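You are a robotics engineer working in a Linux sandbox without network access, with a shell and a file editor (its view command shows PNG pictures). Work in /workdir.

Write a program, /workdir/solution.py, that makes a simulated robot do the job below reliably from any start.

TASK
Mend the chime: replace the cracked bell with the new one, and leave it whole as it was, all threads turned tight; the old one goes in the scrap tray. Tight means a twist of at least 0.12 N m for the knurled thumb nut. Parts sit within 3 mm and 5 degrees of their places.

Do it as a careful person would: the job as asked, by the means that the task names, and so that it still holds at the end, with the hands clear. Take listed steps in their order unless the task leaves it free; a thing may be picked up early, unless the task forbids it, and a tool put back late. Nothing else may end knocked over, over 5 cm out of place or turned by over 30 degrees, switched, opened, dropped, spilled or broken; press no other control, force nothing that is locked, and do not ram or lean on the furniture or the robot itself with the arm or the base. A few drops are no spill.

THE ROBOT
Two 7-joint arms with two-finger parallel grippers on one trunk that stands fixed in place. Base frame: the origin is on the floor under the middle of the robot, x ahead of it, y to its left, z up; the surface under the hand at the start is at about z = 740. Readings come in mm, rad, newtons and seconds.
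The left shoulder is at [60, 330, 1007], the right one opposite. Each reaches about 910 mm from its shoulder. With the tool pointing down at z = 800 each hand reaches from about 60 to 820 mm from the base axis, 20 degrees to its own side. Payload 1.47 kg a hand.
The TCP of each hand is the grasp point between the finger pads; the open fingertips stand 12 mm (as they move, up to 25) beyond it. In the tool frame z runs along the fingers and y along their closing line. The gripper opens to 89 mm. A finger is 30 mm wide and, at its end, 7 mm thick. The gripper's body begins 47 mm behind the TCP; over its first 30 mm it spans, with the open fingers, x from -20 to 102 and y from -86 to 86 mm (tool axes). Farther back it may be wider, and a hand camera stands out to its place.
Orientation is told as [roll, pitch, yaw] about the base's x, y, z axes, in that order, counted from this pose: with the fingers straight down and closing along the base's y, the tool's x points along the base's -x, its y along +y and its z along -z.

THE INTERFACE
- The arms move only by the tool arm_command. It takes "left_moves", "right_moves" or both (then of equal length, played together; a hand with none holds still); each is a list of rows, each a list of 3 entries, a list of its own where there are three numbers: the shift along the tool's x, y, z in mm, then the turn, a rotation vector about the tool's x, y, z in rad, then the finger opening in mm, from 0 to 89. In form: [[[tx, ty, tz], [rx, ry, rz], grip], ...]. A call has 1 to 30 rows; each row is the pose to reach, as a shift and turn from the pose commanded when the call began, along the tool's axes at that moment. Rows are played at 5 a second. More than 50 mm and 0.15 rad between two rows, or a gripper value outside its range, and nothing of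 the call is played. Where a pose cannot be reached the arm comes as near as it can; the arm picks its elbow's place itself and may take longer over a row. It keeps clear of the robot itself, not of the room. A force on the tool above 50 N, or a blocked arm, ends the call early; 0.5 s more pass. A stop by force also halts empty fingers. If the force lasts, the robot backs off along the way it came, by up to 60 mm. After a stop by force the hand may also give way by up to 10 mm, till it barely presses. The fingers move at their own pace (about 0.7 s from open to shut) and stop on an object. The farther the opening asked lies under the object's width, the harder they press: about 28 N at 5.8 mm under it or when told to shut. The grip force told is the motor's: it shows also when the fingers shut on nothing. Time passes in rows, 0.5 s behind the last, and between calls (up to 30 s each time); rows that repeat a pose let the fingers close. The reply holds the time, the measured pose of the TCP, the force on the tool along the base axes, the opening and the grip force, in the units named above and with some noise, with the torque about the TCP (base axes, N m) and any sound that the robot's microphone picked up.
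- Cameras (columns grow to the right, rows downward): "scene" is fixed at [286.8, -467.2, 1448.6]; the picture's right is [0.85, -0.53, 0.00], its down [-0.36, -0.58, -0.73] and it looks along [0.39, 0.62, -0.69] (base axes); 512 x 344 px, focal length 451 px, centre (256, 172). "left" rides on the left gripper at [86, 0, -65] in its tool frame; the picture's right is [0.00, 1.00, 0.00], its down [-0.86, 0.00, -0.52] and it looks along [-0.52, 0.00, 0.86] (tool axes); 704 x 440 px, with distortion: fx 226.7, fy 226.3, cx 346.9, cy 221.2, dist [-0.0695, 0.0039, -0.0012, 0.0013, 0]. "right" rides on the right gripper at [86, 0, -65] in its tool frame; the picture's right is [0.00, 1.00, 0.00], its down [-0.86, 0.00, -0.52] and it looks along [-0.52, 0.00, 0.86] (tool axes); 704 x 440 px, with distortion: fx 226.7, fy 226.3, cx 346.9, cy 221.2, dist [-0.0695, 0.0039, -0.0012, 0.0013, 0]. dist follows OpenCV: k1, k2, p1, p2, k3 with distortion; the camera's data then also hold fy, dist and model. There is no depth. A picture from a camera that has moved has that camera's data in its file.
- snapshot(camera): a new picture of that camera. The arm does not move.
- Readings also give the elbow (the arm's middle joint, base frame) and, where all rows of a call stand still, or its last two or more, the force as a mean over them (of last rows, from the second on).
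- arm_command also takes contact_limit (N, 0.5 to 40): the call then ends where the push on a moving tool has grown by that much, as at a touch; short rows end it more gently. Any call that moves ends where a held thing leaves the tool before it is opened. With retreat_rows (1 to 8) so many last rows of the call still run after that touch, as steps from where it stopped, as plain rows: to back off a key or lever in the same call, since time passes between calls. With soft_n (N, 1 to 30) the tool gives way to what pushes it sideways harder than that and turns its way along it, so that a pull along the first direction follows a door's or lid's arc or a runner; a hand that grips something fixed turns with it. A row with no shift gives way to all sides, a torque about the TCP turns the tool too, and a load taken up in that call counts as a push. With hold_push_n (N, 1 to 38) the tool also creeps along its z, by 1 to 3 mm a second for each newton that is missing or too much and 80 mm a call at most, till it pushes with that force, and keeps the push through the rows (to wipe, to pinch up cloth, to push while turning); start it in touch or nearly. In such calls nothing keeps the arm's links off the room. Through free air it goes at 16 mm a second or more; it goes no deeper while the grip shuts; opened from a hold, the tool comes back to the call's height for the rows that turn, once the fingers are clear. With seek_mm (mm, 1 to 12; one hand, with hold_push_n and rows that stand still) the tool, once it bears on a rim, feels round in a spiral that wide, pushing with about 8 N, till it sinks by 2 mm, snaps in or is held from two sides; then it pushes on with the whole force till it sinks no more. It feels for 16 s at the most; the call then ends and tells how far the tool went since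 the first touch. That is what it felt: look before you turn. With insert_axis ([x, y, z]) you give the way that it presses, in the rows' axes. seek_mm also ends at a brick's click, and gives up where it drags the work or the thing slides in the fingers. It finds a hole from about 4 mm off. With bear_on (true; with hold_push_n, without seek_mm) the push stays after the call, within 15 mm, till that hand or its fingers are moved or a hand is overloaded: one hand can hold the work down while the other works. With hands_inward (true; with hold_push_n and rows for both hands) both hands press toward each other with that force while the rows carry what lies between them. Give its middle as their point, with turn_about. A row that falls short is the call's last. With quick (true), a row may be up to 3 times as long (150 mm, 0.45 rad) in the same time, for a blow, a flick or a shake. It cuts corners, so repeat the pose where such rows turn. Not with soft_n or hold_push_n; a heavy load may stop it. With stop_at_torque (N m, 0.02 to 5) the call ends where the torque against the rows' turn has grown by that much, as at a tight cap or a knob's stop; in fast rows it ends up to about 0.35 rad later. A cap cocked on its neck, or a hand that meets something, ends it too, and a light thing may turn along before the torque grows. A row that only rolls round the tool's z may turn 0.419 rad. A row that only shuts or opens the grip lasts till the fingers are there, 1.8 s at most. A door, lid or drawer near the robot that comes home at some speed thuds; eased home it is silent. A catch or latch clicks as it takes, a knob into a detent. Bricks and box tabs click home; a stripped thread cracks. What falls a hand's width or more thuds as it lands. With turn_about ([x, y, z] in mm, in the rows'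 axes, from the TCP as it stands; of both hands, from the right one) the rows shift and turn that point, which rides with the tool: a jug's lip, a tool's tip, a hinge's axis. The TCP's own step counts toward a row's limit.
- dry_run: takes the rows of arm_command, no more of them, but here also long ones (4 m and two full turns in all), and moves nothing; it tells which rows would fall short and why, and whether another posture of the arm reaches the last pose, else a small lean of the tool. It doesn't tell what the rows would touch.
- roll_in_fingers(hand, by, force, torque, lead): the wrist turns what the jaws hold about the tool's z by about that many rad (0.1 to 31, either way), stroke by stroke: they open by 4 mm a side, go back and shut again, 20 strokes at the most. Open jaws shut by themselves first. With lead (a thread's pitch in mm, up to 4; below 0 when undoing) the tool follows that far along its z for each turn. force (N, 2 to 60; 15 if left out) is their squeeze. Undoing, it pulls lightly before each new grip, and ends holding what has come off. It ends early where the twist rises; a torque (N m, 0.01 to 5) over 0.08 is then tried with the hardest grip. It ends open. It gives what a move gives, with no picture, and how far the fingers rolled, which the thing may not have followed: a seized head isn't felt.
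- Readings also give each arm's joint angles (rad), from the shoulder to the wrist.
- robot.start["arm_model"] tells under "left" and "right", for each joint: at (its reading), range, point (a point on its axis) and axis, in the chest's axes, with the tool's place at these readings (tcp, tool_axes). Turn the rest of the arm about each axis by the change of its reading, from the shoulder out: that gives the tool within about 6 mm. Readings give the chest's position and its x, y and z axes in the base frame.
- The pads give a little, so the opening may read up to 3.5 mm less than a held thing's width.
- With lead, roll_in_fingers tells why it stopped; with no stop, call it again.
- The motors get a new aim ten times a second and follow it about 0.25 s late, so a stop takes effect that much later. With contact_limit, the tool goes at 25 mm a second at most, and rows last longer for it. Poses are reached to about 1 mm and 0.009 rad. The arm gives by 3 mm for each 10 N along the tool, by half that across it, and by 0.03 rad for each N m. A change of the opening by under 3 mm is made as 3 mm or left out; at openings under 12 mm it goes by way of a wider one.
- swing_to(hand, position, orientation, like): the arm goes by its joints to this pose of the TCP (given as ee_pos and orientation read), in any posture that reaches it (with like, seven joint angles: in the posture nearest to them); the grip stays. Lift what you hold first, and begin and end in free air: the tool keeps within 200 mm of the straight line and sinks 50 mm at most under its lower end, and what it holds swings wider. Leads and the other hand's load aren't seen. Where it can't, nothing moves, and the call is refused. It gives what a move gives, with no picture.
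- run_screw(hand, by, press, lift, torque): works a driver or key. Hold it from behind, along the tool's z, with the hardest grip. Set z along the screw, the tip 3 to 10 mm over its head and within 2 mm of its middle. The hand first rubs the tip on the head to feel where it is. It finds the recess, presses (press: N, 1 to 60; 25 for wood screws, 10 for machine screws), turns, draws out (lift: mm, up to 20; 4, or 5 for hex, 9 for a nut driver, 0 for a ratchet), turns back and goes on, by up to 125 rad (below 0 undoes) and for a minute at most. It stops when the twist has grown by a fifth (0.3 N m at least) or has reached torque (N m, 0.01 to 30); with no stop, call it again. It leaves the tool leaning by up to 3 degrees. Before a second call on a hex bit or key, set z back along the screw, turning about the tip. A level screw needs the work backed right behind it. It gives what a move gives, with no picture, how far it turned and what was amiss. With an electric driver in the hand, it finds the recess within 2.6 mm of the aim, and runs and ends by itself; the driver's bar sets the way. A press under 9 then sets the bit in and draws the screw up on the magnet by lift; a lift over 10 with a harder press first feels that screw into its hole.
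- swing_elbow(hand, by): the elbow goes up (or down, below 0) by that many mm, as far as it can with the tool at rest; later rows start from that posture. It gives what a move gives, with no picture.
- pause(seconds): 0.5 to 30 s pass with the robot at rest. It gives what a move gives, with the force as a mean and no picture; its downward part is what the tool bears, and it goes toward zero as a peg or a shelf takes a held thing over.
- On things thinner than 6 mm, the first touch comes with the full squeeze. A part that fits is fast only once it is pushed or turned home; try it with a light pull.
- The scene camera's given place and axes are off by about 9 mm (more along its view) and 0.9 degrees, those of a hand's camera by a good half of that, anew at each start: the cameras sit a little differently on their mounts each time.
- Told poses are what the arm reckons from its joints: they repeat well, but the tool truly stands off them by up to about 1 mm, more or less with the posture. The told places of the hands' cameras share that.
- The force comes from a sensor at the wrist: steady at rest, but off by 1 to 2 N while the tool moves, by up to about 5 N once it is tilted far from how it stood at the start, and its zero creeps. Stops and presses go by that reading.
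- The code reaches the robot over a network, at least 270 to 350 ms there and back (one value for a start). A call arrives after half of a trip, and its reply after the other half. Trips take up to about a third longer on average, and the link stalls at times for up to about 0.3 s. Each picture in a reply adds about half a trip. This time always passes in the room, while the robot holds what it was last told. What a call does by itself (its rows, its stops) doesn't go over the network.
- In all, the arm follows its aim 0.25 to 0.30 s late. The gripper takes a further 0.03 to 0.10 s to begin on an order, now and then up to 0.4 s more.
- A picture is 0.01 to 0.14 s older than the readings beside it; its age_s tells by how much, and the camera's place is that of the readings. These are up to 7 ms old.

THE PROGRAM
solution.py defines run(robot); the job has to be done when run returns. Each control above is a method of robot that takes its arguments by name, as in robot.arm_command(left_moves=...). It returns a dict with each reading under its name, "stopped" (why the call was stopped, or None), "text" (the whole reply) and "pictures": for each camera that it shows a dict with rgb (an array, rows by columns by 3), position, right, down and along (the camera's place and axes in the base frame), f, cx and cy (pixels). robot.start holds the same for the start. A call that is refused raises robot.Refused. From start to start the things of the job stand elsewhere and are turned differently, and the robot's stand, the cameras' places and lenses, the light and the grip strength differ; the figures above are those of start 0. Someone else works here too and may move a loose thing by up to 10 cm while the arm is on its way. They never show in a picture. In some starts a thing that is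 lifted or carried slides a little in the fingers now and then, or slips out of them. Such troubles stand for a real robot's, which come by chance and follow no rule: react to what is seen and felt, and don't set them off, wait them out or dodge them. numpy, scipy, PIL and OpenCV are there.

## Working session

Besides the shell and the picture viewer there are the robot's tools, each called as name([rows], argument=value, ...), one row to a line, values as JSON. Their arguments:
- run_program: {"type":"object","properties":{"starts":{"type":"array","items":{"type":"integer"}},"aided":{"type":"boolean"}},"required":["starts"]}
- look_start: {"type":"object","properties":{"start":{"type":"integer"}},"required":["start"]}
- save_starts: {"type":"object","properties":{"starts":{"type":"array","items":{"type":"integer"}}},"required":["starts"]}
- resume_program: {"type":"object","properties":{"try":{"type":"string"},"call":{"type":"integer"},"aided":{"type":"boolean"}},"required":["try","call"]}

Start 0 reads:
time: 0.0
left_ee_pos: [334.2, 203.8, 1158.5]
left_orientation: [0.0, 0.0, -0.002]
left_wrist_force: [0.0, 0.0, 0.0]
left_moment: [0.0, 0.0, 0.0]
left_width: 88.8
left_gripper_force: 0.1
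left_joint angles: [0.508, -0.536, -0.049, 1.981, -0.026, 1.696, -2.681]
left_elbow: [-30.1, 382.9, 1285.9]
right_ee_pos: [448.6, -114.2, 1054.3]
right_orientation: [0.0, 0.0, 0.0]
right_wrist_force: [0.0, 0.0, 0.0]
right_moment: [0.0, 0.0, 0.0]
right_width: 88.8
right_gripper_force: 0.2
right_joint angles: [0.625, -0.12, -0.112, 1.92, -0.014, 1.34, -2.623]
right_elbow: [77.0, -325.1, 1304.2]
chest position: [0.0, -0.1, 1007.2]
chest axes: [[1.0, -0.0002, 0.0], [0.0002, 1.0, 0.0], [0.0, 0.0, 1.0]]
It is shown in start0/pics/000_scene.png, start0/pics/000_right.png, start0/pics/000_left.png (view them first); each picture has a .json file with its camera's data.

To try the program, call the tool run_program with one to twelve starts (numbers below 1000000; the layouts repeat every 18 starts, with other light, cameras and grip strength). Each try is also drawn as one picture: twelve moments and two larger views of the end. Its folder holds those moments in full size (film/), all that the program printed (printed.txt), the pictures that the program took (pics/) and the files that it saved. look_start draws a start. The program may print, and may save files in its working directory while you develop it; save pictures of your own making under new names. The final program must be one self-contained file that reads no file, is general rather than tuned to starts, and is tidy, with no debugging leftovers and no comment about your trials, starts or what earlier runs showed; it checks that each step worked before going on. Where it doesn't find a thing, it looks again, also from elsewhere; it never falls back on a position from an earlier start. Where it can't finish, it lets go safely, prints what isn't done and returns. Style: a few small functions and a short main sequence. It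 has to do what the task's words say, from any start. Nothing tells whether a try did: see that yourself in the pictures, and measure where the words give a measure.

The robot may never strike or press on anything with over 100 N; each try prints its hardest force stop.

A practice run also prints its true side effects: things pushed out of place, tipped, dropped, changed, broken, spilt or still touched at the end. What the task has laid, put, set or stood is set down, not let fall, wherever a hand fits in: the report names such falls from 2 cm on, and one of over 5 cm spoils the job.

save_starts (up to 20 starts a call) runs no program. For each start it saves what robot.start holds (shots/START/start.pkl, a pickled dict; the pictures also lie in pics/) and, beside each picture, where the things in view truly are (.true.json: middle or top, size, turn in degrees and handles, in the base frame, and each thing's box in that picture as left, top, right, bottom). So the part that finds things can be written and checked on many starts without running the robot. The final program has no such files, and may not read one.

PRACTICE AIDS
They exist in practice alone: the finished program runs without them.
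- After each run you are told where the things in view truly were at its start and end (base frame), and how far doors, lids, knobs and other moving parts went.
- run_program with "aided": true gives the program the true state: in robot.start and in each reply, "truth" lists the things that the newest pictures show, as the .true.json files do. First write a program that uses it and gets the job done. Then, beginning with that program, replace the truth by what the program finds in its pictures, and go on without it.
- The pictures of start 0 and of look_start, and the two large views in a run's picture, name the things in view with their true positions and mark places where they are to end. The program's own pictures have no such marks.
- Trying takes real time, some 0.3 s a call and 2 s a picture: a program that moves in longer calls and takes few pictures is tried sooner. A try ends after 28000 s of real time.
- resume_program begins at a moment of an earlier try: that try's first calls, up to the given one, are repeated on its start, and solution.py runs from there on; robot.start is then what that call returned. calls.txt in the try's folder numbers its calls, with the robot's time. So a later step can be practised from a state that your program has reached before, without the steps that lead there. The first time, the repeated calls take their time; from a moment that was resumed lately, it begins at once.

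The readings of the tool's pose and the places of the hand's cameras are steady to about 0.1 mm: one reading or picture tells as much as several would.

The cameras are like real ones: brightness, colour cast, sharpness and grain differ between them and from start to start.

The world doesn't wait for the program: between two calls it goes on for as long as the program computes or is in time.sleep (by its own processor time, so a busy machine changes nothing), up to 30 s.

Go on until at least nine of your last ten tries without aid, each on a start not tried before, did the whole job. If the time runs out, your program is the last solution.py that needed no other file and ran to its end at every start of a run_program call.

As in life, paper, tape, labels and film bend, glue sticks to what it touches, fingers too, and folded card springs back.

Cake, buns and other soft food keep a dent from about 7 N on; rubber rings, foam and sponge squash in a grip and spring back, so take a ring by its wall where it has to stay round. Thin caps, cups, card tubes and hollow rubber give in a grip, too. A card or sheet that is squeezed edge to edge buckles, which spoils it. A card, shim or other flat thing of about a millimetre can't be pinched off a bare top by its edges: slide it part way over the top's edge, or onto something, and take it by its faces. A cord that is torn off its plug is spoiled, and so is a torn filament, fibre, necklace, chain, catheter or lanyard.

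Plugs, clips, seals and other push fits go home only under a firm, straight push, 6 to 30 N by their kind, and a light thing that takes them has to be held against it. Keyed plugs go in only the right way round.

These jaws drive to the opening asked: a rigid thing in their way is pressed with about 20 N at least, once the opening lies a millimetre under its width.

```bash
cd /workdir; ls -laR . | head -50; cat start0/pics/*.json; nproc; free -g; python3 -V; pip list 2>/dev/null
```

```text
.:
total 16
drwxr-xr-x  4 agent agent 4096 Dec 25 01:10 .
drwxr-xr-x 22 root  root  4096 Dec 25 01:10 ..
drwxr-xr-x  2 agent agent 4096 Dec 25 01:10 pics
drwxr-xr-x  3 agent agent 4096 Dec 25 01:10 start0

./pics:
total 8
drwxr-xr-x 2 agent agent 4096 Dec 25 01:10 .
drwxr-xr-x 4 agent agent 4096 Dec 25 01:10 ..

./start0:
total 12
drwxr-xr-x 3 agent agent 4096 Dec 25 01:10 .
drwxr-xr-x 4 agent agent 4096 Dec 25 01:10 ..
drwxr-xr-x 2 agent agent 4096 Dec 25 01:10 pics

./start0/pics:
total 1080
drwxr-xr-x 2 agent agent   4096 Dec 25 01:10 .
drwxr-xr-x 3 agent agent   4096 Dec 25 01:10 ..
-rw-r--r-- 1 agent agent    273 Jan  1  1970 000_left.json
-rw-r--r-- 1 agent agent 449594 Jan  1  1970 000_left.png
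-rw-r--r-- 1 agent agent    274 Jan  1  1970 000_right.json
-rw-r--r-- 1 agent agent 399901 Jan  1  1970 000_right.png
-rw-r--r-- 1 agent agent    197 Jan  1  1970 000_scene.json
-rw-r--r-- 1 agent agent 230578 Jan  1  1970 000_scene.png
{"position": [248.0, 202.6, 1223.3], "right": [0.0009, 1.0, -0.0006], "down": [0.8565, -0.0004, 0.5163], "along": [0.5163, -0.001, -0.8565], "f": 226.7, "cx": 346.9, "cy": 221.2, "fy": 226.3, "dist": [-0.0695, 0.0039, -0.0012, 0.0013, 0], "model": "radial", "age_s": 0.023}{"position": [362.3, -113.2, 1120.6], "right": [0.0001, 1.0, -0.0007], "down": [0.8563, 0.0002, 0.5164], "along": [0.5164, -0.0007, -0.8563], "f": 226.7, "cx": 346.9, "cy": 221.2, "fy": 226.3, "dist": [-0.0695, 0.0039, -0.0012, 0.0013, 0], "model": "radial", "age_s": 0.037}{"position": [286.8, -467.2, 1448.6], "right": [0.8478, -0.5304, 0.0], "down": [-0.3647, -0.5829, -0.7261], "along": [0.3851, 0.6155, -0.6876], "f": 450.9, "cx": 256.0, "cy": 172.0, "age_s": 0.034}2
               total        used        free      shared  buff/cache   available
Mem:               3           0           3           0           0           3
Swap:              0           0           0
Python 3.13.15
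```

View /workdir/start0/pics/000_scene.png

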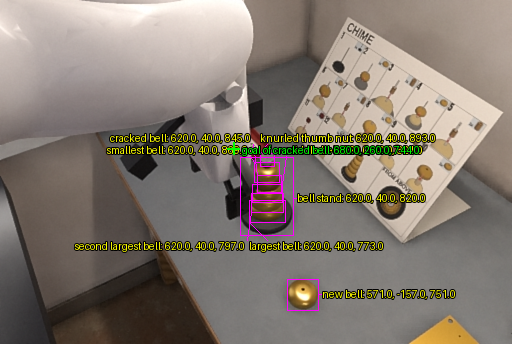

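View /workdir/start0/pics/000_right.png

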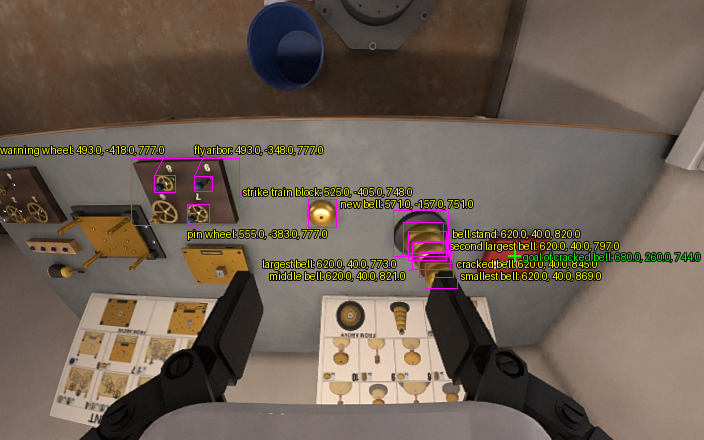

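View /workdir/start0/pics/000_left.png

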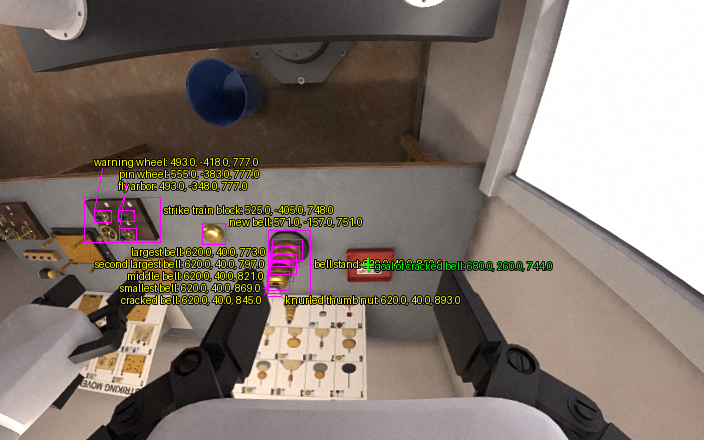

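save_starts(starts=[0,1,2,3,4,5,6,7,8,9,10,11,12,13,14,15,16,17])

```text
shots/0: start.pkl, pics/000_scene.true.json, pics/000_right.true.json, pics/000_left.true.json
shots/1: start.pkl, pics/000_scene.true.json, pics/000_right.true.json, pics/000_left.true.json
shots/2: start.pkl, pics/000_scene.true.json, pics/000_right.true.json, pics/000_left.true.json
shots/3: start.pkl, pics/000_scene.true.json, pics/000_right.true.json, pics/000_left.true.json
shots/4: start.pkl, pics/000_scene.true.json, pics/000_right.true.json, pics/000_left.true.json
shots/5: start.pkl, pics/000_scene.true.json, pics/000_right.true.json, pics/000_left.true.json
shots/6: start.pkl, pics/000_scene.true.json, pics/000_right.true.json, pics/000_left.true.json
shots/7: start.pkl, pics/000_scene.true.json, pics/000_right.true.json, pics/000_left.true.json
shots/8: start.pkl, pics/000_scene.true.json, pics/000_right.true.json, pics/000_left.true.json
shots/9: start.pkl, pics/000_scene.true.json, pics/000_right.true.json, pics/000_left.true.json
shots/10: start.pkl, pics/000_scene.true.json, pics/000_right.true.json, pics/000_left.true.json
shots/11: start.pkl, pics/000_scene.true.json, pics/000_right.true.json, pics/000_left.true.json
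shots/12: start.pkl, pics/000_scene.true.json, pics/000_right.true.json, pics/000_left.true.json
shots/13: start.pkl, pics/000_scene.true.json, pics/000_right.true.json, pics/000_left.true.json
shots/14: start.pkl, pics/000_scene.true.json, pics/000_right.true.json, pics/000_left.true.json
shots/15: start.pkl, pics/000_scene.true.json, pics/000_right.true.json, pics/000_left.true.json
shots/16: start.pkl, pics/000_scene.true.json, pics/000_right.true.json, pics/000_left.true.json
shots/17: start.pkl, pics/000_scene.true.json, pics/000_right.true.json, pics/000_left.true.json
```

```bash
cd /workdir; ls -R shots/0; cat shots/0/pics/000_left.true.json; python3 -c "
import pickle
d=pickle.load(open('shots/0/start.pkl','rb'))
for k,v in d.items():
    if k=='pictures':
        for c,p in v.items(): print(c,{a:(b if a!='rgb' else b.shape) for a,b in p.items()})
    else: print(k,v)
"
```

```text
shots/0:
pics
start.pkl

shots/0/pics:
000_left.json
000_left.png
000_left.true.json
000_right.json
000_right.png
000_right.true.json
000_scene.json
000_scene.png
000_scene.true.json
{"time_s": 0.0, "things": [{"name": "largest bell", "centre": [620.0, 40.0, 773.0], "size": [76.0, 76.0, 28.0], "yaw": -90.0, "tilt": 0, "foot_top_z": [759.0, 787.0], "box": [272, 239, 302, 260]}, {"name": "second largest bell", "centre": [620.0, 40.0, 797.0], "size": [69.0, 69.0, 25.0], "yaw": -90.0, "tilt": 0, "foot_top_z": [784.0, 810.0], "box": [271, 246, 299, 266]}, {"name": "middle bell", "centre": [620.0, 40.0, 821.0], "size": [62.0, 62.0, 23.0], "yaw": -90.0, "tilt": 0, "foot_top_z": [810.0, 833.0], "box": [270, 254, 296, 274]}, {"name": "new bell", "centre": [571.0, -157.0, 751.0], "size": [55.0, 55.0, 21.0], "yaw": -23.0, "tilt": 0, "foot_top_z": [740.0, 761.0], "box": [202, 223, 225, 244]}, {"name":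 "smallest bell", "centre": [620.0, 40.0, 869.0], "size": [48.0, 48.0, 19.0], "yaw": -90.0, "tilt": 0, "foot_top_z": [860.0, 879.0], "box": [267, 271, 289, 290]}, {"name": "knurled thumb nut", "centre": [620.0, 40.0, 893.0], "size": [26.0, 26.0, 13.0], "yaw": -90.0, "tilt": 0, "foot_top_z": [887.0, 900.0], "box": [267, 285, 281, 296]}, {"name": "cracked bell", "centre": [620.0, 40.0, 845.0], "size": [55.0, 55.0, 21.0], "yaw": -90.0, "tilt": 0, "foot_top_z": [835.0, 856.0], "box": [268, 262, 293, 281]}, {"name": "scrap", "top": [680.0, 260.0, 744.0], "size": [124.0, 104.0], "yaw": -90.0}, {"name": "fly arbor", "centre": [493.0, -348.0, 777.0], "size": [20.0, 12.0, 54.0], "yaw": -90.0, "tilt": 0, "foot_top_z": [750.0, 804.0], "box": [118, 210, 134, 221]}, {"name": "bell stand", "centre": [620.0, 40.0, 820.0], "size": [110.0, 110.0, 160.0], "yaw": -90.0, "tilt": 0, "foot_top_z": [740.0, 900.0], "box": [268, 230, 310, 293]}, {"name": "pin wheel", "centre": [555.0, -383.0, 777.0], "size": [36.0, 36.0, 54.0], "yaw": -90.0, "tilt": 0, "foot_top_z": [750.0, 804.0], "box": [119, 228, 136, 242]}, {"name": "warning wheel", "centre": [493.0, -418.0, 777.0], "size": [27.0, 27.0, 54.0], "yaw": -90.0, "tilt": 0, "foot_top_z": [750.0, 804.0], "box": [94, 210, 111, 222]}, {"name": "strike train block", "centre": [525.0, -405.0, 748.0], "size": [160.0, 124.0, 16.0], "yaw": -90.0, "tilt": 0, "foot_top_z": [740.0, 756.0], "box": [84, 197, 160, 242]}]}stopped None
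text time: 0.0
left_ee_pos: [334.2, 203.8, 1158.5]
left_orientation: [0.0, 0.0, -0.002]
left_wrist_force: [0.0, 0.0, 0.0]
left_moment: [0.0, 0.0, 0.0]
left_width: 88.8
left_gripper_force: 0.1
left_joint angles: [0.508, -0.536, -0.049, 1.981, -0.026, 1.696, -2.681]
left_elbow: [-30.1, 382.9, 1285.9]
right_ee_pos: [448.6, -114.2, 1054.3]
right_orientation: [0.0, 0.0, 0.0]
right_wrist_force: [0.0, 0.0, 0.0]
right_moment: [0.0, 0.0, 0.0]
right_width: 88.8
right_gripper_force: 0.2
right_joint angles: [0.625, -0.12, -0.112, 1.92, -0.014, 1.34, -2.623]
right_elbow: [77.0, -325.1, 1304.2]
chest position: [0.0, -0.1, 1007.2]
chest axes: [[1.0, -0.0002, 0.0], [0.0002, 1.0, 0.0], [0.0, 0.0, 1.0]]
time 0.0
left_ee_pos [334.2, 203.8, 1158.5]
left_orientation [0.0, 0.0, -0.002]
left_wrist_force [0.0, 0.0, 0.0]
left_moment [0.0, 0.0, 0.0]
left_width 88.8
left_gripper_force 0.1
left_joint angles [0.508, -0.536, -0.049, 1.981, -0.026, 1.696, -2.681]
left_elbow [-30.1, 382.9, 1285.9]
right_ee_pos [448.6, -114.2, 1054.3]
right_orientation [0.0, 0.0, 0.0]
right_wrist_force [0.0, 0.0, 0.0]
right_moment [0.0, 0.0, 0.0]
right_width 88.8
right_gripper_force 0.2
right_joint angles [0.625, -0.12, -0.112, 1.92, -0.014, 1.34, -2.623]
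right_elbow [77.0, -325.1, 1304.2]
chest position [0.0, -0.1, 1007.2]
chest axes [[1.0, -0.0002, 0.0], [0.0002, 1.0, 0.0], [0.0, 0.0, 1.0]]
scene {'position': array([ 286.8, -467.2, 1448.6]), 'right': array([ 0.8478, -0.5304,  0.    ]), 'down': array([-0.3647, -0.5829, -0.7261]), 'along': array([ 0.3851,  0.6155, -0.6876]), 'f': 450.9, 'cx': 256.0, 'cy': 172.0, 'age_s': 0.034, 'rgb': (344, 512, 3)}
right {'position': array([ 362.3, -113.2, 1120.6]), 'right': array([ 1.e-04,  1.e+00, -7.e-04]), 'down': array([8.563e-01, 2.000e-04, 5.164e-01]), 'along': array([ 5.164e-01, -7.000e-04, -8.563e-01]), 'f': 226.7, 'cx': 346.9, 'cy': 221.2, 'fy': 226.3, 'dist': array([-0.0695,  0.0039, -0.0012,  0.0013,  0.    ]), 'model': 'radial', 'age_s': 0.037, 'rgb': (440, 704, 3)}
left {'position': array([ 248. ,  202.6, 1223.3]), 'right': array([ 9.e-04,  1.e+00, -6.e-04]), 'down': array([ 8.565e-01, -4.000e-04,  5.163e-01]), 'along': array([ 0.5163, -0.001 , -0.8565]), 'f': 226.7, 'cx': 346.9, 'cy': 221.2, 'fy': 226.3, 'dist': array([-0.0695,  0.0039, -0.0012,  0.0013,  0.    ]), 'model': 'radial', 'age_s': 0.023, 'rgb': (440, 704, 3)}
arm_model {'left': {'at': [0.50807, -0.53651, -0.04922, 1.9813, -0.02566, 1.69663, -2.67995], 'range': [[-3.05433, 3.05433], [-2.02458, 2.05949], [-3.05433, 3.05433], [-0.05236, 3.15905], [-3.05433, 3.05433], [-1.65806, 3.10669], [-3.05433, 3.05433]], 'point': [[60.0, 330.0, 0.0], [60.0, 330.0, 0.0], [-70.9, 402.9, 251.8], [-30.2, 383.2, 278.6], [266.1, 237.7, 398.4], [266.1, 237.7, 398.4], [334.1, 203.8, 301.3]], 'axis': [[0.0, 0.0, -1.0], [0.4865, 0.8737, 0.0], [0.4466, -0.2487, -0.8595], [0.4489, 0.8932, -0.0252], [-0.8879, 0.4427, -0.1251], [0.4462, 0.895, 0.0002], [0.0003, -0.0004, 1.0]], 'slides': [False, False, False, False, False, False, False], 'tcp':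 [334.0, 203.8, 151.5], 'tool_axes': [[-1.0, 0.0009, 0.0003], [0.0009, 1.0, 0.0004], [-0.0003, 0.0004, -1.0]]}, 'right': {'at': [0.62535, -0.11956, -0.11083, 1.92021, -0.01344, 1.34006, -2.62323], 'range': [[-3.05433, 3.05433], [-2.02458, 2.05949], [-3.05433, 3.05433], [-0.05236, 3.15905], [-3.05433, 3.05433], [-1.65806, 3.10669], [-3.05433, 3.05433]], 'point': [[60.0, -330.0, 0.0], [60.0, -330.0, 0.0], [31.7, -350.5, 290.9], [77.1, -324.8, 297.1], [382.6, -151.8, 294.3], [382.6, -151.8, 294.3], [448.6, -114.1, 197.3]], 'axis': [[0.0, 0.0, 1.0], [-0.5854, 0.8107, 0.0], [-0.0967, -0.0698, 0.9929], [-0.4927, 0.8701, 0.0132], [0.8457, 0.4823, -0.2285], [-0.4954, 0.8687, 0.0001], [0.0, 0.0002, -1.0]], 'slides': [False, False, False, False, False, False, False], 'tcp': [448.6, -114.1, 47.5], 'tool_axes': [[-1.0, 0.0001, 0.0], [0.0001, 1.0, 0.0002], [0.0, 0.0002, -1.0]]}}
```

```bash
cd /workdir; python3 -c "
import pickle,json
for s in range(18):
    d=pickle.load(open(f'shots/{s}/start.pkl','rb'))
    T={}
    for c in ['scene','left','right']:
        for t in json.load(open(f'shots/{s}/pics/000_{c}.true.json'))['things']:
            T.setdefault(t['name'],[t,''])[1]+=c[0]
    print('---',s,d['left_ee_pos'],d['right_ee_pos'],d['left_orientation'],d['right_orientation'],d['chest position'],d['pictures']['scene']['position'])
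    for n,(t,c) in T.items():
        print('   ',n,t.get('centre',t.get('top')),t['size'],t['yaw'],t.get('foot_top_z'),c)
"
```

```text
--- 0 [334.2, 203.8, 1158.5] [448.6, -114.2, 1054.3] [0.0, 0.0, -0.002] [0.0, 0.0, 0.0] [0.0, -0.1, 1007.2] [ 286.8 -467.2 1448.6]
    largest bell [620.0, 40.0, 773.0] [76.0, 76.0, 28.0] -90.0 [759.0, 787.0] slr
    second largest bell [620.0, 40.0, 797.0] [69.0, 69.0, 25.0] -90.0 [784.0, 810.0] slr
    middle bell [620.0, 40.0, 821.0] [62.0, 62.0, 23.0] -90.0 [810.0, 833.0] slr
    new bell [571.0, -157.0, 751.0] [55.0, 55.0, 21.0] -23.0 [740.0, 761.0] slr
    smallest bell [620.0, 40.0, 869.0] [48.0, 48.0, 19.0] -90.0 [860.0, 879.0] slr
    knurled thumb nut [620.0, 40.0, 893.0] [26.0, 26.0, 13.0] -90.0 [887.0, 900.0] slr
    cracked bell [620.0, 40.0, 845.0] [55.0, 55.0, 21.0] -90.0 [835.0, 856.0] slr
    scrap [680.0, 260.0, 744.0] [124.0, 104.0] -90.0 None slr
    fly arbor [493.0, -348.0, 777.0] [20.0, 12.0, 54.0] -90.0 [750.0, 804.0] slr
    bell stand [620.0, 40.0, 820.0] [110.0, 110.0, 160.0] -90.0 [740.0, 900.0] slr
    pin wheel [555.0, -383.0, 777.0] [36.0, 36.0, 54.0] -90.0 [750.0, 804.0] slr
    warning wheel [493.0, -418.0, 777.0] [27.0, 27.0, 54.0] -90.0 [750.0, 804.0] slr
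    strike train block [525.0, -405.0, 748.0] [160.0, 124.0, 16.0] -90.0 [740.0, 756.0] slr
--- 1 [429.6, 172.5, 1108.0] [361.7, -150.6, 1082.6] [0.0, 0.0, 0.0] [0.0, 0.0, -0.002] [-0.1, -0.1, 1006.9] [ 410.5 -506.9 1566.2]
    largest bell [670.0, -10.0, 773.0] [76.0, 76.0, 28.0] -90.0 [759.0, 787.0] slr
    second largest bell [670.0, -10.0, 797.0] [69.0, 69.0, 25.0] -90.0 [784.0, 810.0] slr
    middle bell [670.0, -10.0, 821.0] [62.0, 62.0, 23.0] -90.0 [810.0, 833.0] slr
    new bell [637.0, -152.0, 751.0] [55.0, 55.0, 21.0] 98.0 [740.0, 761.0] slr
    smallest bell [670.0, -10.0, 869.0] [48.0, 48.0, 19.0] -90.0 [860.0, 879.0] slr
    red fibre collet [670.0, -10.0, 883.0] [18.0, 18.0, 8.0] -90.0 [879.0, 887.0] slr
    knurled thumb nut [670.0, -10.0, 893.0] [26.0, 26.0, 13.0] -90.0 [887.0, 900.0] slr
    cracked bell [670.0, -10.0, 845.0] [55.0, 55.0, 21.0] -90.0 [835.0, 856.0] slr
    scrap [730.0, 210.0, 744.0] [124.0, 104.0] -90.0 None slr
    fly arbor [543.0, -398.0, 777.0] [20.0, 12.0, 54.0] -90.0 [750.0, 804.0] slr
--- 2 [404.9, 224.1, 1096.1] [381.0, -88.7, 1106.3] [0.0, 0.0, 0.0] [-0.002, 0.0, 0.001] [-0.1, 0.1, 1006.8] [ 307.7 -492.5 1412.6]
    largest bell [620.0, 40.0, 773.0] [76.0, 76.0, 28.0] -90.0 [759.0, 787.0] slr
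    second largest bell [620.0, 40.0, 797.0] [69.0, 69.0, 25.0] -90.0 [784.0, 810.0] slr
    middle bell [620.0, 40.0, 821.0] [62.0, 62.0, 23.0] -90.0 [810.0, 833.0] slr
    new bell [494.0, 21.0, 751.0] [55.0, 55.0, 21.0] 68.0 [740.0, 761.0] slr
    smallest bell [620.0, 40.0, 869.0] [48.0, 48.0, 19.0] -90.0 [860.0, 879.0] slr
    red fibre collet [620.0, 40.0, 883.0] [18.0, 18.0, 8.0] -90.0 [879.0, 887.0] slr
    knurled thumb nut [620.0, 40.0, 893.0] [26.0, 26.0, 13.0] -90.0 [887.0, 900.0] slr
    cracked bell [620.0, 40.0, 845.0] [55.0, 55.0, 21.0] -90.0 [835.0, 856.0] slr
    scrap [680.0, 260.0, 744.0] [124.0, 104.0] -90.0 None slr
    fly arbor [493.0, -348.0, 777.0] [20.0, 12.0, 54.0] -90.0 [750.0, 804.0] slr
    scrap tray [680.0, 260.0, 752.0] [130.0, 110.0, 24.0] -90.0 [740.0, 764.0] slr
    bell stand [620.0, 40.0, 820.0] [110.0, 110.0, 160.0] -90.0 [740.0, 900.0] slr
--- 3 [437.1, 152.8, 1124.2] [426.1, -182.0, 1080.7] [0.0, 0.0, 0.0] [0.0, 0.0, -0.002] [0.2, 0.0, 1006.8] [ 293.4 -607.4 1226.3]
    largest bell [670.0, -10.0, 773.0] [76.0, 76.0, 28.0] -90.0 [759.0, 787.0] slr
    second largest bell [670.0, -10.0, 797.0] [69.0, 69.0, 25.0] -90.0 [784.0, 810.0] slr
    middle bell [670.0, -10.0, 821.0] [62.0, 62.0, 23.0] -90.0 [810.0, 833.0] slr
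    new bell [584.0, -142.0, 751.0] [55.0, 55.0, 21.0] -175.0 [740.0, 761.0] slr
    smallest bell [670.0, -10.0, 869.0] [48.0, 48.0, 19.0] -90.0 [860.0, 879.0] slr
    red fibre collet [670.0, -10.0, 883.0] [18.0, 18.0, 8.0] -90.0 [879.0, 887.0] slr
    knurled thumb nut [670.0, -10.0, 893.0] [26.0, 26.0, 13.0] -90.0 [887.0, 900.0] slr
    cracked bell [670.0, -10.0, 845.0] [55.0, 55.0, 21.0] -90.0 [835.0, 856.0] slr
    scrap [730.0, 210.0, 744.0] [124.0, 104.0] -90.0 None slr
    fly arbor [543.0, -398.0, 777.0] [20.0, 12.0, 54.0] -90.0 [750.0, 804.0] slr
    warning wheel [543.0, -468.0, 777.0] [27.0, 27.0, 54.0] -90.0 [750.0, 804.0] slr
    pin wheel [605.0, -433.0, 777.0] [36.0, 36.0, 54.0] -90.0 [750.0, 804.0] slr
    bell stand [670.0, -10.0, 820.0] [110.0, 110.0, 160.0] -90.0 [740.0, 900.0] slr
--- 4 [360.3, 152.8, 1127.4] [366.1, -138.6, 1106.5] [0.0, 0.0, 0.0] [0.0, 0.0, 0.0] [-0.0, 0.1, 1007.3] [ 308.  -547.7 1427.5]
    largest bell [620.0, 40.0, 773.0] [76.0, 76.0, 28.0] -90.0 [759.0, 787.0] slr
    second largest bell [620.0, 40.0, 797.0] [69.0, 69.0, 25.0] -90.0 [784.0, 810.0] slr
    middle bell [620.0, 40.0, 821.0] [62.0, 62.0, 23.0] -90.0 [810.0, 833.0] slr
    new bell [466.0, -32.0, 751.0] [55.0, 55.0, 21.0] 38.0 [740.0, 761.0] slr
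    smallest bell [620.0, 40.0, 869.0] [48.0, 48.0, 19.0] -90.0 [860.0, 879.0] slr
    red fibre collet [620.0, 40.0, 883.0] [18.0, 18.0, 8.0] -90.0 [879.0, 887.0] slr
    knurled thumb nut [620.0, 40.0, 893.0] [26.0, 26.0, 13.0] -90.0 [887.0, 900.0] slr
    cracked bell [620.0, 40.0, 845.0] [55.0, 55.0, 21.0] -90.0 [835.0, 856.0] slr
    scrap [680.0, 260.0, 744.0] [124.0, 104.0] -90.0 None slr
    fly arbor [493.0, -348.0, 777.0] [20.0, 12.0, 54.0] -90.0 [750.0, 804.0] slr
    warning wheel [493.0, -418.0, 777.0] [27.0, 27.0, 54.0] -90.0 [750.0, 804.0] slr
--- 5 [411.4, 212.5, 1066.3] [372.5, -120.7, 1095.7] [0.0, 0.0, 0.0] [0.0, 0.0, 0.0] [0.2, -0.0, 1007.2] [ 309.  -538.6 1380.5]
    largest bell [620.0, 40.0, 773.0] [76.0, 76.0, 28.0] -90.0 [759.0, 787.0] slr
    second largest bell [620.0, 40.0, 797.0] [69.0, 69.0, 25.0] -90.0 [784.0, 810.0] slr
    middle bell [620.0, 40.0, 821.0] [62.0, 62.0, 23.0] -90.0 [810.0, 833.0] slr
    new bell [594.0, -195.0, 751.0] [55.0, 55.0, 21.0] 29.0 [740.0, 761.0] slr
    smallest bell [620.0, 40.0, 869.0] [48.0, 48.0, 19.0] -90.0 [860.0, 879.0] slr
    red fibre collet [620.0, 40.0, 883.0] [18.0, 18.0, 8.0] -90.0 [879.0, 887.0] slr
    knurled thumb nut [620.0, 40.0, 893.0] [26.0, 26.0, 13.0] -90.0 [887.0, 900.0] slr
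    cracked bell [620.0, 40.0, 845.0] [55.0, 55.0, 21.0] -90.0 [835.0, 856.0] slr
    scrap [680.0, 260.0, 744.0] [124.0, 104.0] -90.0 None slr
    fly arbor [493.0, -348.0, 777.0] [20.0, 12.0, 54.0] -90.0 [750.0, 804.0] slr
    bell stand [620.0, 40.0, 820.0] [110.0, 110.0, 160.0] -90.0 [740.0, 900.0] slr
    scrap tray [680.0, 260.0, 752.0] [130.0, 110.0, 24.0] -90.0 [740.0, 764.0] slr
    warning wheel [493.0, -418.0, 777.0] [27.0, 27.0, 54.0] -90.0 [750.0, 804.0] slr
--- 6 [423.8, 187.0, 1054.7] [371.2, -124.4, 1096.3] [0.0, -0.002, 0.002] [0.002, -0.002, 0.002] [0.0, -0.0, 1007.1] [ 292.3 -553.2 1318.5]
    largest bell [620.0, 40.0, 773.0] [76.0, 76.0, 28.0] -90.0 [759.0, 787.0] slr
    second largest bell [620.0, 40.0, 797.0] [69.0, 69.0, 25.0] -90.0 [784.0, 810.0] slr
    middle bell [620.0, 40.0, 821.0] [62.0, 62.0, 23.0] -90.0 [810.0, 833.0] slr
    new bell [656.0, -148.0, 751.0] [55.0, 55.0, 21.0] -47.0 [740.0, 761.0] slr
    smallest bell [620.0, 40.0, 869.0] [48.0, 48.0, 19.0] -90.0 [860.0, 879.0] slr
    red fibre collet [620.0, 40.0, 883.0] [18.0, 18.0, 8.0] -90.0 [879.0, 887.0] slr
    knurled thumb nut [620.0, 40.0, 893.0] [26.0, 26.0, 13.0] -90.0 [887.0, 900.0] slr
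    cracked bell [620.0, 40.0, 845.0] [55.0, 55.0, 21.0] -90.0 [835.0, 856.0] slr
    scrap [680.0, 260.0, 744.0] [124.0, 104.0] -90.0 None slr
    bell stand [620.0, 40.0, 820.0] [110.0, 110.0, 160.0] -90.0 [740.0, 900.0] slr
    fly arbor [493.0, -348.0, 777.0] [20.0, 12.0, 54.0] -90.0 [750.0, 804.0] slr
    scrap tray [680.0, 260.0, 752.0] [130.0, 110.0, 24.0] -90.0 [740.0, 764.0] slr
    warning wheel [493.0, -418.0, 777.0] [27.0, 27.0, 54.0] -90.0 [750.0, 804.0] slr
    pin wheel [555.0, -383.0, 777.0] [36.0, 36.0, 54.0] -90.0 [750.0, 804.0] slr
--- 7 [414.7, 206.0, 1058.2] [375.2, -112.2, 1104.9] [0.0, 0.0, 0.0] [0.002, 0.0, 0.0] [-0.1, -0.1, 1007.0] [ 481.7 -612.1 1357.5]
    largest bell [620.0, 40.0, 773.0] [76.0, 76.0, 28.0] -90.0 [759.0, 787.0] slr
    second largest bell [620.0, 40.0, 797.0] [69.0, 69.0, 25.0] -90.0 [784.0, 810.0] slr
    middle bell [620.0, 40.0, 821.0] [62.0, 62.0, 23.0] -90.0 [810.0, 833.0] slr
    new bell [664.0, -154.0, 751.0] [55.0, 55.0, 21.0] 123.0 [740.0, 761.0] slr
    smallest bell [620.0, 40.0, 869.0] [48.0, 48.0, 19.0] -90.0 [860.0, 879.0] slr
    red fibre collet [620.0, 40.0, 883.0] [18.0, 18.0, 8.0] -90.0 [879.0, 887.0] slr
    knurled thumb nut [620.0, 40.0, 893.0] [26.0, 26.0, 13.0] -90.0 [887.0, 900.0] slr
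    cracked bell [620.0, 40.0, 845.0] [55.0, 55.0, 21.0] -90.0 [835.0, 856.0] slr
    scrap [680.0, 260.0, 744.0] [124.0, 104.0] -90.0 None slr
    bell stand [620.0, 40.0, 820.0] [110.0, 110.0, 160.0] -90.0 [740.0, 900.0] slr
    scrap tray [680.0, 260.0, 752.0] [130.0, 110.0, 24.0] -90.0 [740.0, 764.0] slr
    fly arbor [493.0, -348.0, 777.0] [20.0, 12.0, 54.0] -90.0 [750.0, 804.0] slr
--- 8 [421.7, 190.2, 1117.9] [346.5, -182.8, 1127.9] [0.0, 0.0, 0.0] [-0.002, 0.0, 0.0] [-0.1, -0.1, 1006.9] [ 158.5 -514.8 1410.3]
    largest bell [670.0, -10.0, 773.0] [76.0, 76.0, 28.0] -90.0 [759.0, 787.0] slr
    second largest bell [670.0, -10.0, 797.0] [69.0, 69.0, 25.0] -90.0 [784.0, 810.0] slr
    middle bell [670.0, -10.0, 821.0] [62.0, 62.0, 23.0] -90.0 [810.0, 833.0] slr
    new bell [638.0, -199.0, 751.0] [55.0, 55.0, 21.0] 130.0 [740.0, 761.0] slr
    smallest bell [670.0, -10.0, 869.0] [48.0, 48.0, 19.0] -90.0 [860.0, 879.0] slr
    red fibre collet [670.0, -10.0, 883.0] [18.0, 18.0, 8.0] -90.0 [879.0, 887.0] slr
    knurled thumb nut [670.0, -10.0, 893.0] [26.0, 26.0, 13.0] -90.0 [887.0, 900.0] slr
    cracked bell [670.0, -10.0, 845.0] [55.0, 55.0, 21.0] -90.0 [835.0, 856.0] slr
    scrap [730.0, 210.0, 744.0] [124.0, 104.0] -90.0 None slr
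--- 9 [392.2, 245.6, 1084.7] [372.6, -119.6, 1144.1] [0.0, 0.0, 0.0] [0.002, -0.002, 0.0] [0.2, -0.1, 1007.0] [ 289.4 -520.8 1377.9]
    largest bell [720.0, 90.0, 773.0] [76.0, 76.0, 28.0] -90.0 [759.0, 787.0] slr
    second largest bell [720.0, 90.0, 797.0] [69.0, 69.0, 25.0] -90.0 [784.0, 810.0] slr
    middle bell [720.0, 90.0, 821.0] [62.0, 62.0, 23.0] -90.0 [810.0, 833.0] slr
    new bell [571.0, -147.0, 751.0] [55.0, 55.0, 21.0] 105.0 [740.0, 761.0] slr
    smallest bell [720.0, 90.0, 869.0] [48.0, 48.0, 19.0] -90.0 [860.0, 879.0] slr
    knurled thumb nut [720.0, 90.0, 893.0] [26.0, 26.0, 13.0] -90.0 [887.0, 900.0] slr
    cracked bell [720.0, 90.0, 845.0] [55.0, 55.0, 21.0] -90.0 [835.0, 856.0] slr
    scrap [780.0, 310.0, 744.0] [124.0, 104.0] -90.0 None slr
--- 10 [414.5, 205.1, 1079.2] [356.1, -162.5, 1137.4] [0.0, 0.0, 0.0] [0.0, 0.0, 0.0] [-0.1, -0.2, 1007.0] [ 369.3 -584.1 1432.1]
    largest bell [670.0, -10.0, 773.0] [76.0, 76.0, 28.0] -90.0 [759.0, 787.0] slr
    second largest bell [670.0, -10.0, 797.0] [69.0, 69.0, 25.0] -90.0 [784.0, 810.0] slr
    middle bell [670.0, -10.0, 821.0] [62.0, 62.0, 23.0] -90.0 [810.0, 833.0] slr
    new bell [606.0, -181.0, 751.0] [55.0, 55.0, 21.0] -55.0 [740.0, 761.0] slr
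    smallest bell [670.0, -10.0, 869.0] [48.0, 48.0, 19.0] -90.0 [860.0, 879.0] slr
    red fibre collet [670.0, -10.0, 883.0] [18.0, 18.0, 8.0] -90.0 [879.0, 887.0] slr
    knurled thumb nut [670.0, -10.0, 893.0] [26.0, 26.0, 13.0] -90.0 [887.0, 900.0] slr
    cracked bell [670.0, -10.0, 845.0] [55.0, 55.0, 21.0] -90.0 [835.0, 856.0] slr
    scrap [730.0, 210.0, 744.0] [124.0, 104.0] -90.0 None slr
--- 11 [380.7, 263.4, 1129.1] [443.7, -132.0, 1059.8] [0.0, 0.0, 0.0] [0.0, 0.0, 0.0] [-0.1, 0.2, 1007.1] [ 435.7 -450.9 1471.6]
    largest bell [670.0, 90.0, 773.0] [76.0, 76.0, 28.0] -90.0 [759.0, 787.0] slr
    second largest bell [670.0, 90.0, 797.0] [69.0, 69.0, 25.0] -90.0 [784.0, 810.0] slr
    middle bell [670.0, 90.0, 821.0] [62.0, 62.0, 23.0] -90.0 [810.0, 833.0] slr
    new bell [657.0, -20.0, 751.0] [55.0, 55.0, 21.0] 135.0 [740.0, 761.0] slr
    smallest bell [670.0, 90.0, 869.0] [48.0, 48.0, 19.0] -90.0 [860.0, 879.0] slr
    red fibre collet [670.0, 90.0, 883.0] [18.0, 18.0, 8.0] -90.0 [879.0, 887.0] slr
    knurled thumb nut [670.0, 90.0, 893.0] [26.0, 26.0, 13.0] -90.0 [887.0, 900.0] slr
    cracked bell [670.0, 90.0, 845.0] [55.0, 55.0, 21.0] -90.0 [835.0, 856.0] slr
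    scrap [730.0, 310.0, 744.0] [124.0, 104.0] -90.0 None slr
    fly arbor [543.0, -298.0, 777.0] [20.0, 12.0, 54.0] -90.0 [750.0, 804.0] slr
    warning wheel [543.0, -368.0, 777.0] [27.0, 27.0, 54.0] -90.0 [750.0, 804.0] slr
    pin wheel [605.0, -333.0, 777.0] [36.0, 36.0, 54.0] -90.0 [750.0, 804.0] slr
    strike train block [575.0, -355.0, 748.0] [160.0, 124.0, 16.0] -90.0 [740.0, 756.0] slr
    great wheel [605.0, -403.0, 777.0] [48.0, 48.0, 54.0] -90.0 [750.0, 804.0] slr
    bell stand [670.0, 90.0, 820.0] [110.0, 110.0, 160.0] -90.0 [740.0, 900.0] slr
--- 12 [387.5, 253.6, 1117.2] [372.6, -120.1, 1073.1] [0.0, 0.0, 0.0] [-0.002, 0.0, 0.002] [-0.0, 0.1, 1007.1] [ 355.3 -479.2 1492.9]
    largest bell [620.0, 40.0, 773.0] [76.0, 76.0, 28.0] -90.0 [759.0, 787.0] slr
    second largest bell [620.0, 40.0, 797.0] [69.0, 69.0, 25.0] -90.0 [784.0, 810.0] slr
    middle bell [620.0, 40.0, 821.0] [62.0, 62.0, 23.0] -90.0 [810.0, 833.0] slr
    new bell [497.0, -48.0, 751.0] [55.0, 55.0, 21.0] -47.0 [740.0, 761.0] slr
    smallest bell [620.0, 40.0, 869.0] [48.0, 48.0, 19.0] -90.0 [860.0, 879.0] slr
    knurled thumb nut [620.0, 40.0, 893.0] [26.0, 26.0, 13.0] -90.0 [887.0, 900.0] slr
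    cracked bell [620.0, 40.0, 845.0] [55.0, 55.0, 21.0] -90.0 [835.0, 856.0] slr
    scrap [680.0, 260.0, 744.0] [124.0, 104.0] -90.0 None slr
    fly arbor [493.0, -348.0, 777.0] [20.0, 12.0, 54.0] -90.0 [750.0, 804.0] slr
    warning wheel [493.0, -418.0, 777.0] [27.0, 27.0, 54.0] -90.0 [750.0, 804.0] slr
    pin wheel [555.0, -383.0, 777.0] [36.0, 36.0, 54.0] -90.0 [750.0, 804.0] slr
    bell stand [620.0, 40.0, 820.0] [110.0, 110.0, 160.0] -90.0 [740.0, 900.0] slr
--- 13 [331.4, 208.7, 1157.0] [362.6, -147.0, 1092.9] [-0.002, 0.0, 0.0] [0.0, 0.0, 0.0] [0.0, 0.2, 1007.1] [ 265.  -629.1 1121.2]
    largest bell [620.0, 40.0, 773.0] [76.0, 76.0, 28.0] -90.0 [759.0, 787.0] slr
    second largest bell [620.0, 40.0, 797.0] [69.0, 69.0, 25.0] -90.0 [784.0, 810.0] slr
    middle bell [620.0, 40.0, 821.0] [62.0, 62.0, 23.0] -90.0 [810.0, 833.0] slr
    new bell [650.0, -83.0, 751.0] [55.0, 55.0, 21.0] 65.0 [740.0, 761.0] slr
    smallest bell [620.0, 40.0, 869.0] [48.0, 48.0, 19.0] -90.0 [860.0, 879.0] slr
    red fibre collet [620.0, 40.0, 883.0] [18.0, 18.0, 8.0] -90.0 [879.0, 887.0] slr
    knurled thumb nut [620.0, 40.0, 893.0] [26.0, 26.0, 13.0] -90.0 [887.0, 900.0] slr
    cracked bell [620.0, 40.0, 845.0] [55.0, 55.0, 21.0] -90.0 [835.0, 856.0] slr
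    scrap [680.0, 260.0, 744.0] [124.0, 104.0] -90.0 None slr
    fly arbor [493.0, -348.0, 777.0] [20.0, 12.0, 54.0] -90.0 [750.0, 804.0] slr
    warning wheel [493.0, -418.0, 777.0] [27.0, 27.0, 54.0] -90.0 [750.0, 804.0] slr
    pin wheel [555.0, -383.0, 777.0] [36.0, 36.0, 54.0] -90.0 [750.0, 804.0] slr
--- 14 [393.9, 242.3, 1111.5] [374.9, -115.2, 1083.2] [0.0, 0.002, 0.0] [0.0, 0.0, 0.0] [0.1, -0.0, 1007.0] [ 297.6 -490.9 1492.8]
    largest bell [620.0, 40.0, 773.0] [76.0, 76.0, 28.0] -90.0 [759.0, 787.0] slr
    second largest bell [620.0, 40.0, 797.0] [69.0, 69.0, 25.0] -90.0 [784.0, 810.0] slr
    middle bell [620.0, 40.0, 821.0] [62.0, 62.0, 23.0] -90.0 [810.0, 833.0] slr
    new bell [553.0, -87.0, 751.0] [55.0, 55.0, 21.0] -14.0 [740.0, 761.0] slr
    smallest bell [620.0, 40.0, 869.0] [48.0, 48.0, 19.0] -90.0 [860.0, 879.0] slr
    knurled thumb nut [620.0, 40.0, 893.0] [26.0, 26.0, 13.0] -90.0 [887.0, 900.0] slr
    cracked bell [620.0, 40.0, 845.0] [55.0, 55.0, 21.0] -90.0 [835.0, 856.0] slr
    scrap [680.0, 260.0, 744.0] [124.0, 104.0] -90.0 None slr
    fly arbor [493.0, -348.0, 777.0] [20.0, 12.0, 54.0] -90.0 [750.0, 804.0] slr
    bell stand [620.0, 40.0, 820.0] [110.0, 110.0, 160.0] -90.0 [740.0, 900.0] slr
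    warning wheel [493.0, -418.0, 777.0] [27.0, 27.0, 54.0] -90.0 [750.0, 804.0] slr
    pin wheel [555.0, -383.0, 777.0] [36.0, 36.0, 54.0] -90.0 [750.0, 804.0] slr
--- 15 [387.0, 253.9, 1076.8] [374.8, -113.5, 1143.2] [0.002, 0.0, 0.0] [0.0, 0.0, 0.0] [-0.2, 0.1, 1007.2] [ 339.5 -602.8 1357.2]
    largest bell [620.0, 40.0, 773.0] [76.0, 76.0, 28.0] -90.0 [759.0, 787.0] slr
    second largest bell [620.0, 40.0, 797.0] [69.0, 69.0, 25.0] -90.0 [784.0, 810.0] slr
    middle bell [620.0, 40.0, 821.0] [62.0, 62.0, 23.0] -90.0 [810.0, 833.0] slr
    new bell [462.0, -96.0, 751.0] [55.0, 55.0, 21.0] -26.0 [740.0, 761.0] slr
    smallest bell [620.0, 40.0, 869.0] [48.0, 48.0, 19.0] -90.0 [860.0, 879.0] slr
    red fibre collet [620.0, 40.0, 883.0] [18.0, 18.0, 8.0] -90.0 [879.0, 887.0] slr
    knurled thumb nut [620.0, 40.0, 893.0] [26.0, 26.0, 13.0] -90.0 [887.0, 900.0] slr
    cracked bell [620.0, 40.0, 845.0] [55.0, 55.0, 21.0] -90.0 [835.0, 856.0] slr
    scrap [680.0, 260.0, 744.0] [124.0, 104.0] -90.0 None slr
    scrap tray [680.0, 260.0, 752.0] [130.0, 110.0, 24.0] -90.0 [740.0, 764.0] slr
    fly arbor [493.0, -348.0, 777.0] [20.0, 12.0, 54.0] -90.0 [750.0, 804.0] slr
--- 16 [340.7, 193.8, 1124.7] [382.9, -83.1, 1096.3] [0.002, 0.0, 0.002] [0.0, 0.0, 0.0] [-0.0, -0.2, 1006.9] [ 268.7 -478.7 1373.9]
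    largest bell [720.0, 90.0, 773.0] [76.0, 76.0, 28.0] -90.0 [759.0, 787.0] slr
    second largest bell [720.0, 90.0, 797.0] [69.0, 69.0, 25.0] -90.0 [784.0, 810.0] slr
    middle bell [720.0, 90.0, 821.0] [62.0, 62.0, 23.0] -90.0 [810.0, 833.0] slr
    new bell [621.0, -126.0, 751.0] [55.0, 55.0, 21.0] 3.0 [740.0, 761.0] slr
    smallest bell [720.0, 90.0, 869.0] [48.0, 48.0, 19.0] -90.0 [860.0, 879.0] slr
    red fibre collet [720.0, 90.0, 883.0] [18.0, 18.0, 8.0] -90.0 [879.0, 887.0] slr
    knurled thumb nut [720.0, 90.0, 893.0] [26.0, 26.0, 13.0] -90.0 [887.0, 900.0] slr
    cracked bell [720.0, 90.0, 845.0] [55.0, 55.0, 21.0] -90.0 [835.0, 856.0] slr
    scrap [780.0, 310.0, 744.0] [124.0, 104.0] -90.0 None slr
    fly arbor [593.0, -298.0, 777.0] [20.0, 12.0, 54.0] -90.0 [750.0, 804.0] slr
--- 17 [341.1, 193.2, 1157.2] [378.0, -103.2, 1061.4] [-0.002, -0.002, 0.0] [0.0, 0.0, 0.0] [-0.1, -0.0, 1007.0] [ 248.3 -657.2 1175.1]
    largest bell [620.0, 40.0, 773.0] [76.0, 76.0, 28.0] -90.0 [759.0, 787.0] slr
    second largest bell [620.0, 40.0, 797.0] [69.0, 69.0, 25.0] -90.0 [784.0, 810.0] slr
    middle bell [620.0, 40.0, 821.0] [62.0, 62.0, 23.0] -90.0 [810.0, 833.0] slr
    new bell [589.0, -210.0, 751.0] [55.0, 55.0, 21.0] 152.0 [740.0, 761.0] slr
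    smallest bell [620.0, 40.0, 869.0] [48.0, 48.0, 19.0] -90.0 [860.0, 879.0] slr
    red fibre collet [620.0, 40.0, 883.0] [18.0, 18.0, 8.0] -90.0 [879.0, 887.0] slr
    knurled thumb nut [620.0, 40.0, 893.0] [26.0, 26.0, 13.0] -90.0 [887.0, 900.0] slr
    cracked bell [620.0, 40.0, 845.0] [55.0, 55.0, 21.0] -90.0 [835.0, 856.0] slr
    scrap [680.0, 260.0, 744.0] [124.0, 104.0] -90.0 None slr
    fly arbor [493.0, -348.0, 777.0] [20.0, 12.0, 54.0] -90.0 [750.0, 804.0] slr
    bell stand [620.0, 40.0, 820.0] [110.0, 110.0, 160.0] -90.0 [740.0, 900.0] slr
    pin wheel [555.0, -383.0, 777.0] [36.0, 36.0, 54.0] -90.0 [750.0, 804.0] slr
    warning wheel [493.0, -418.0, 777.0] [27.0, 27.0, 54.0] -90.0 [750.0, 804.0] slr
```

```bash
cd /workdir; mkdir -p v; python3 -c "
import cv2,numpy as np
for c,n in [('scene',3),('left',3),('right',3)]:
  for k in range(2):
    ims=[cv2.imread(f'shots/{s}/pics/000_{c}.png') for s in range(9*k,9*k+9)]
    cv2.imwrite(f'v/m_{c}{k}.png',np.vstack([np.hstack(ims[i*3:i*3+3]) for i in range(3)]))
"
```

```text
(no output)
```

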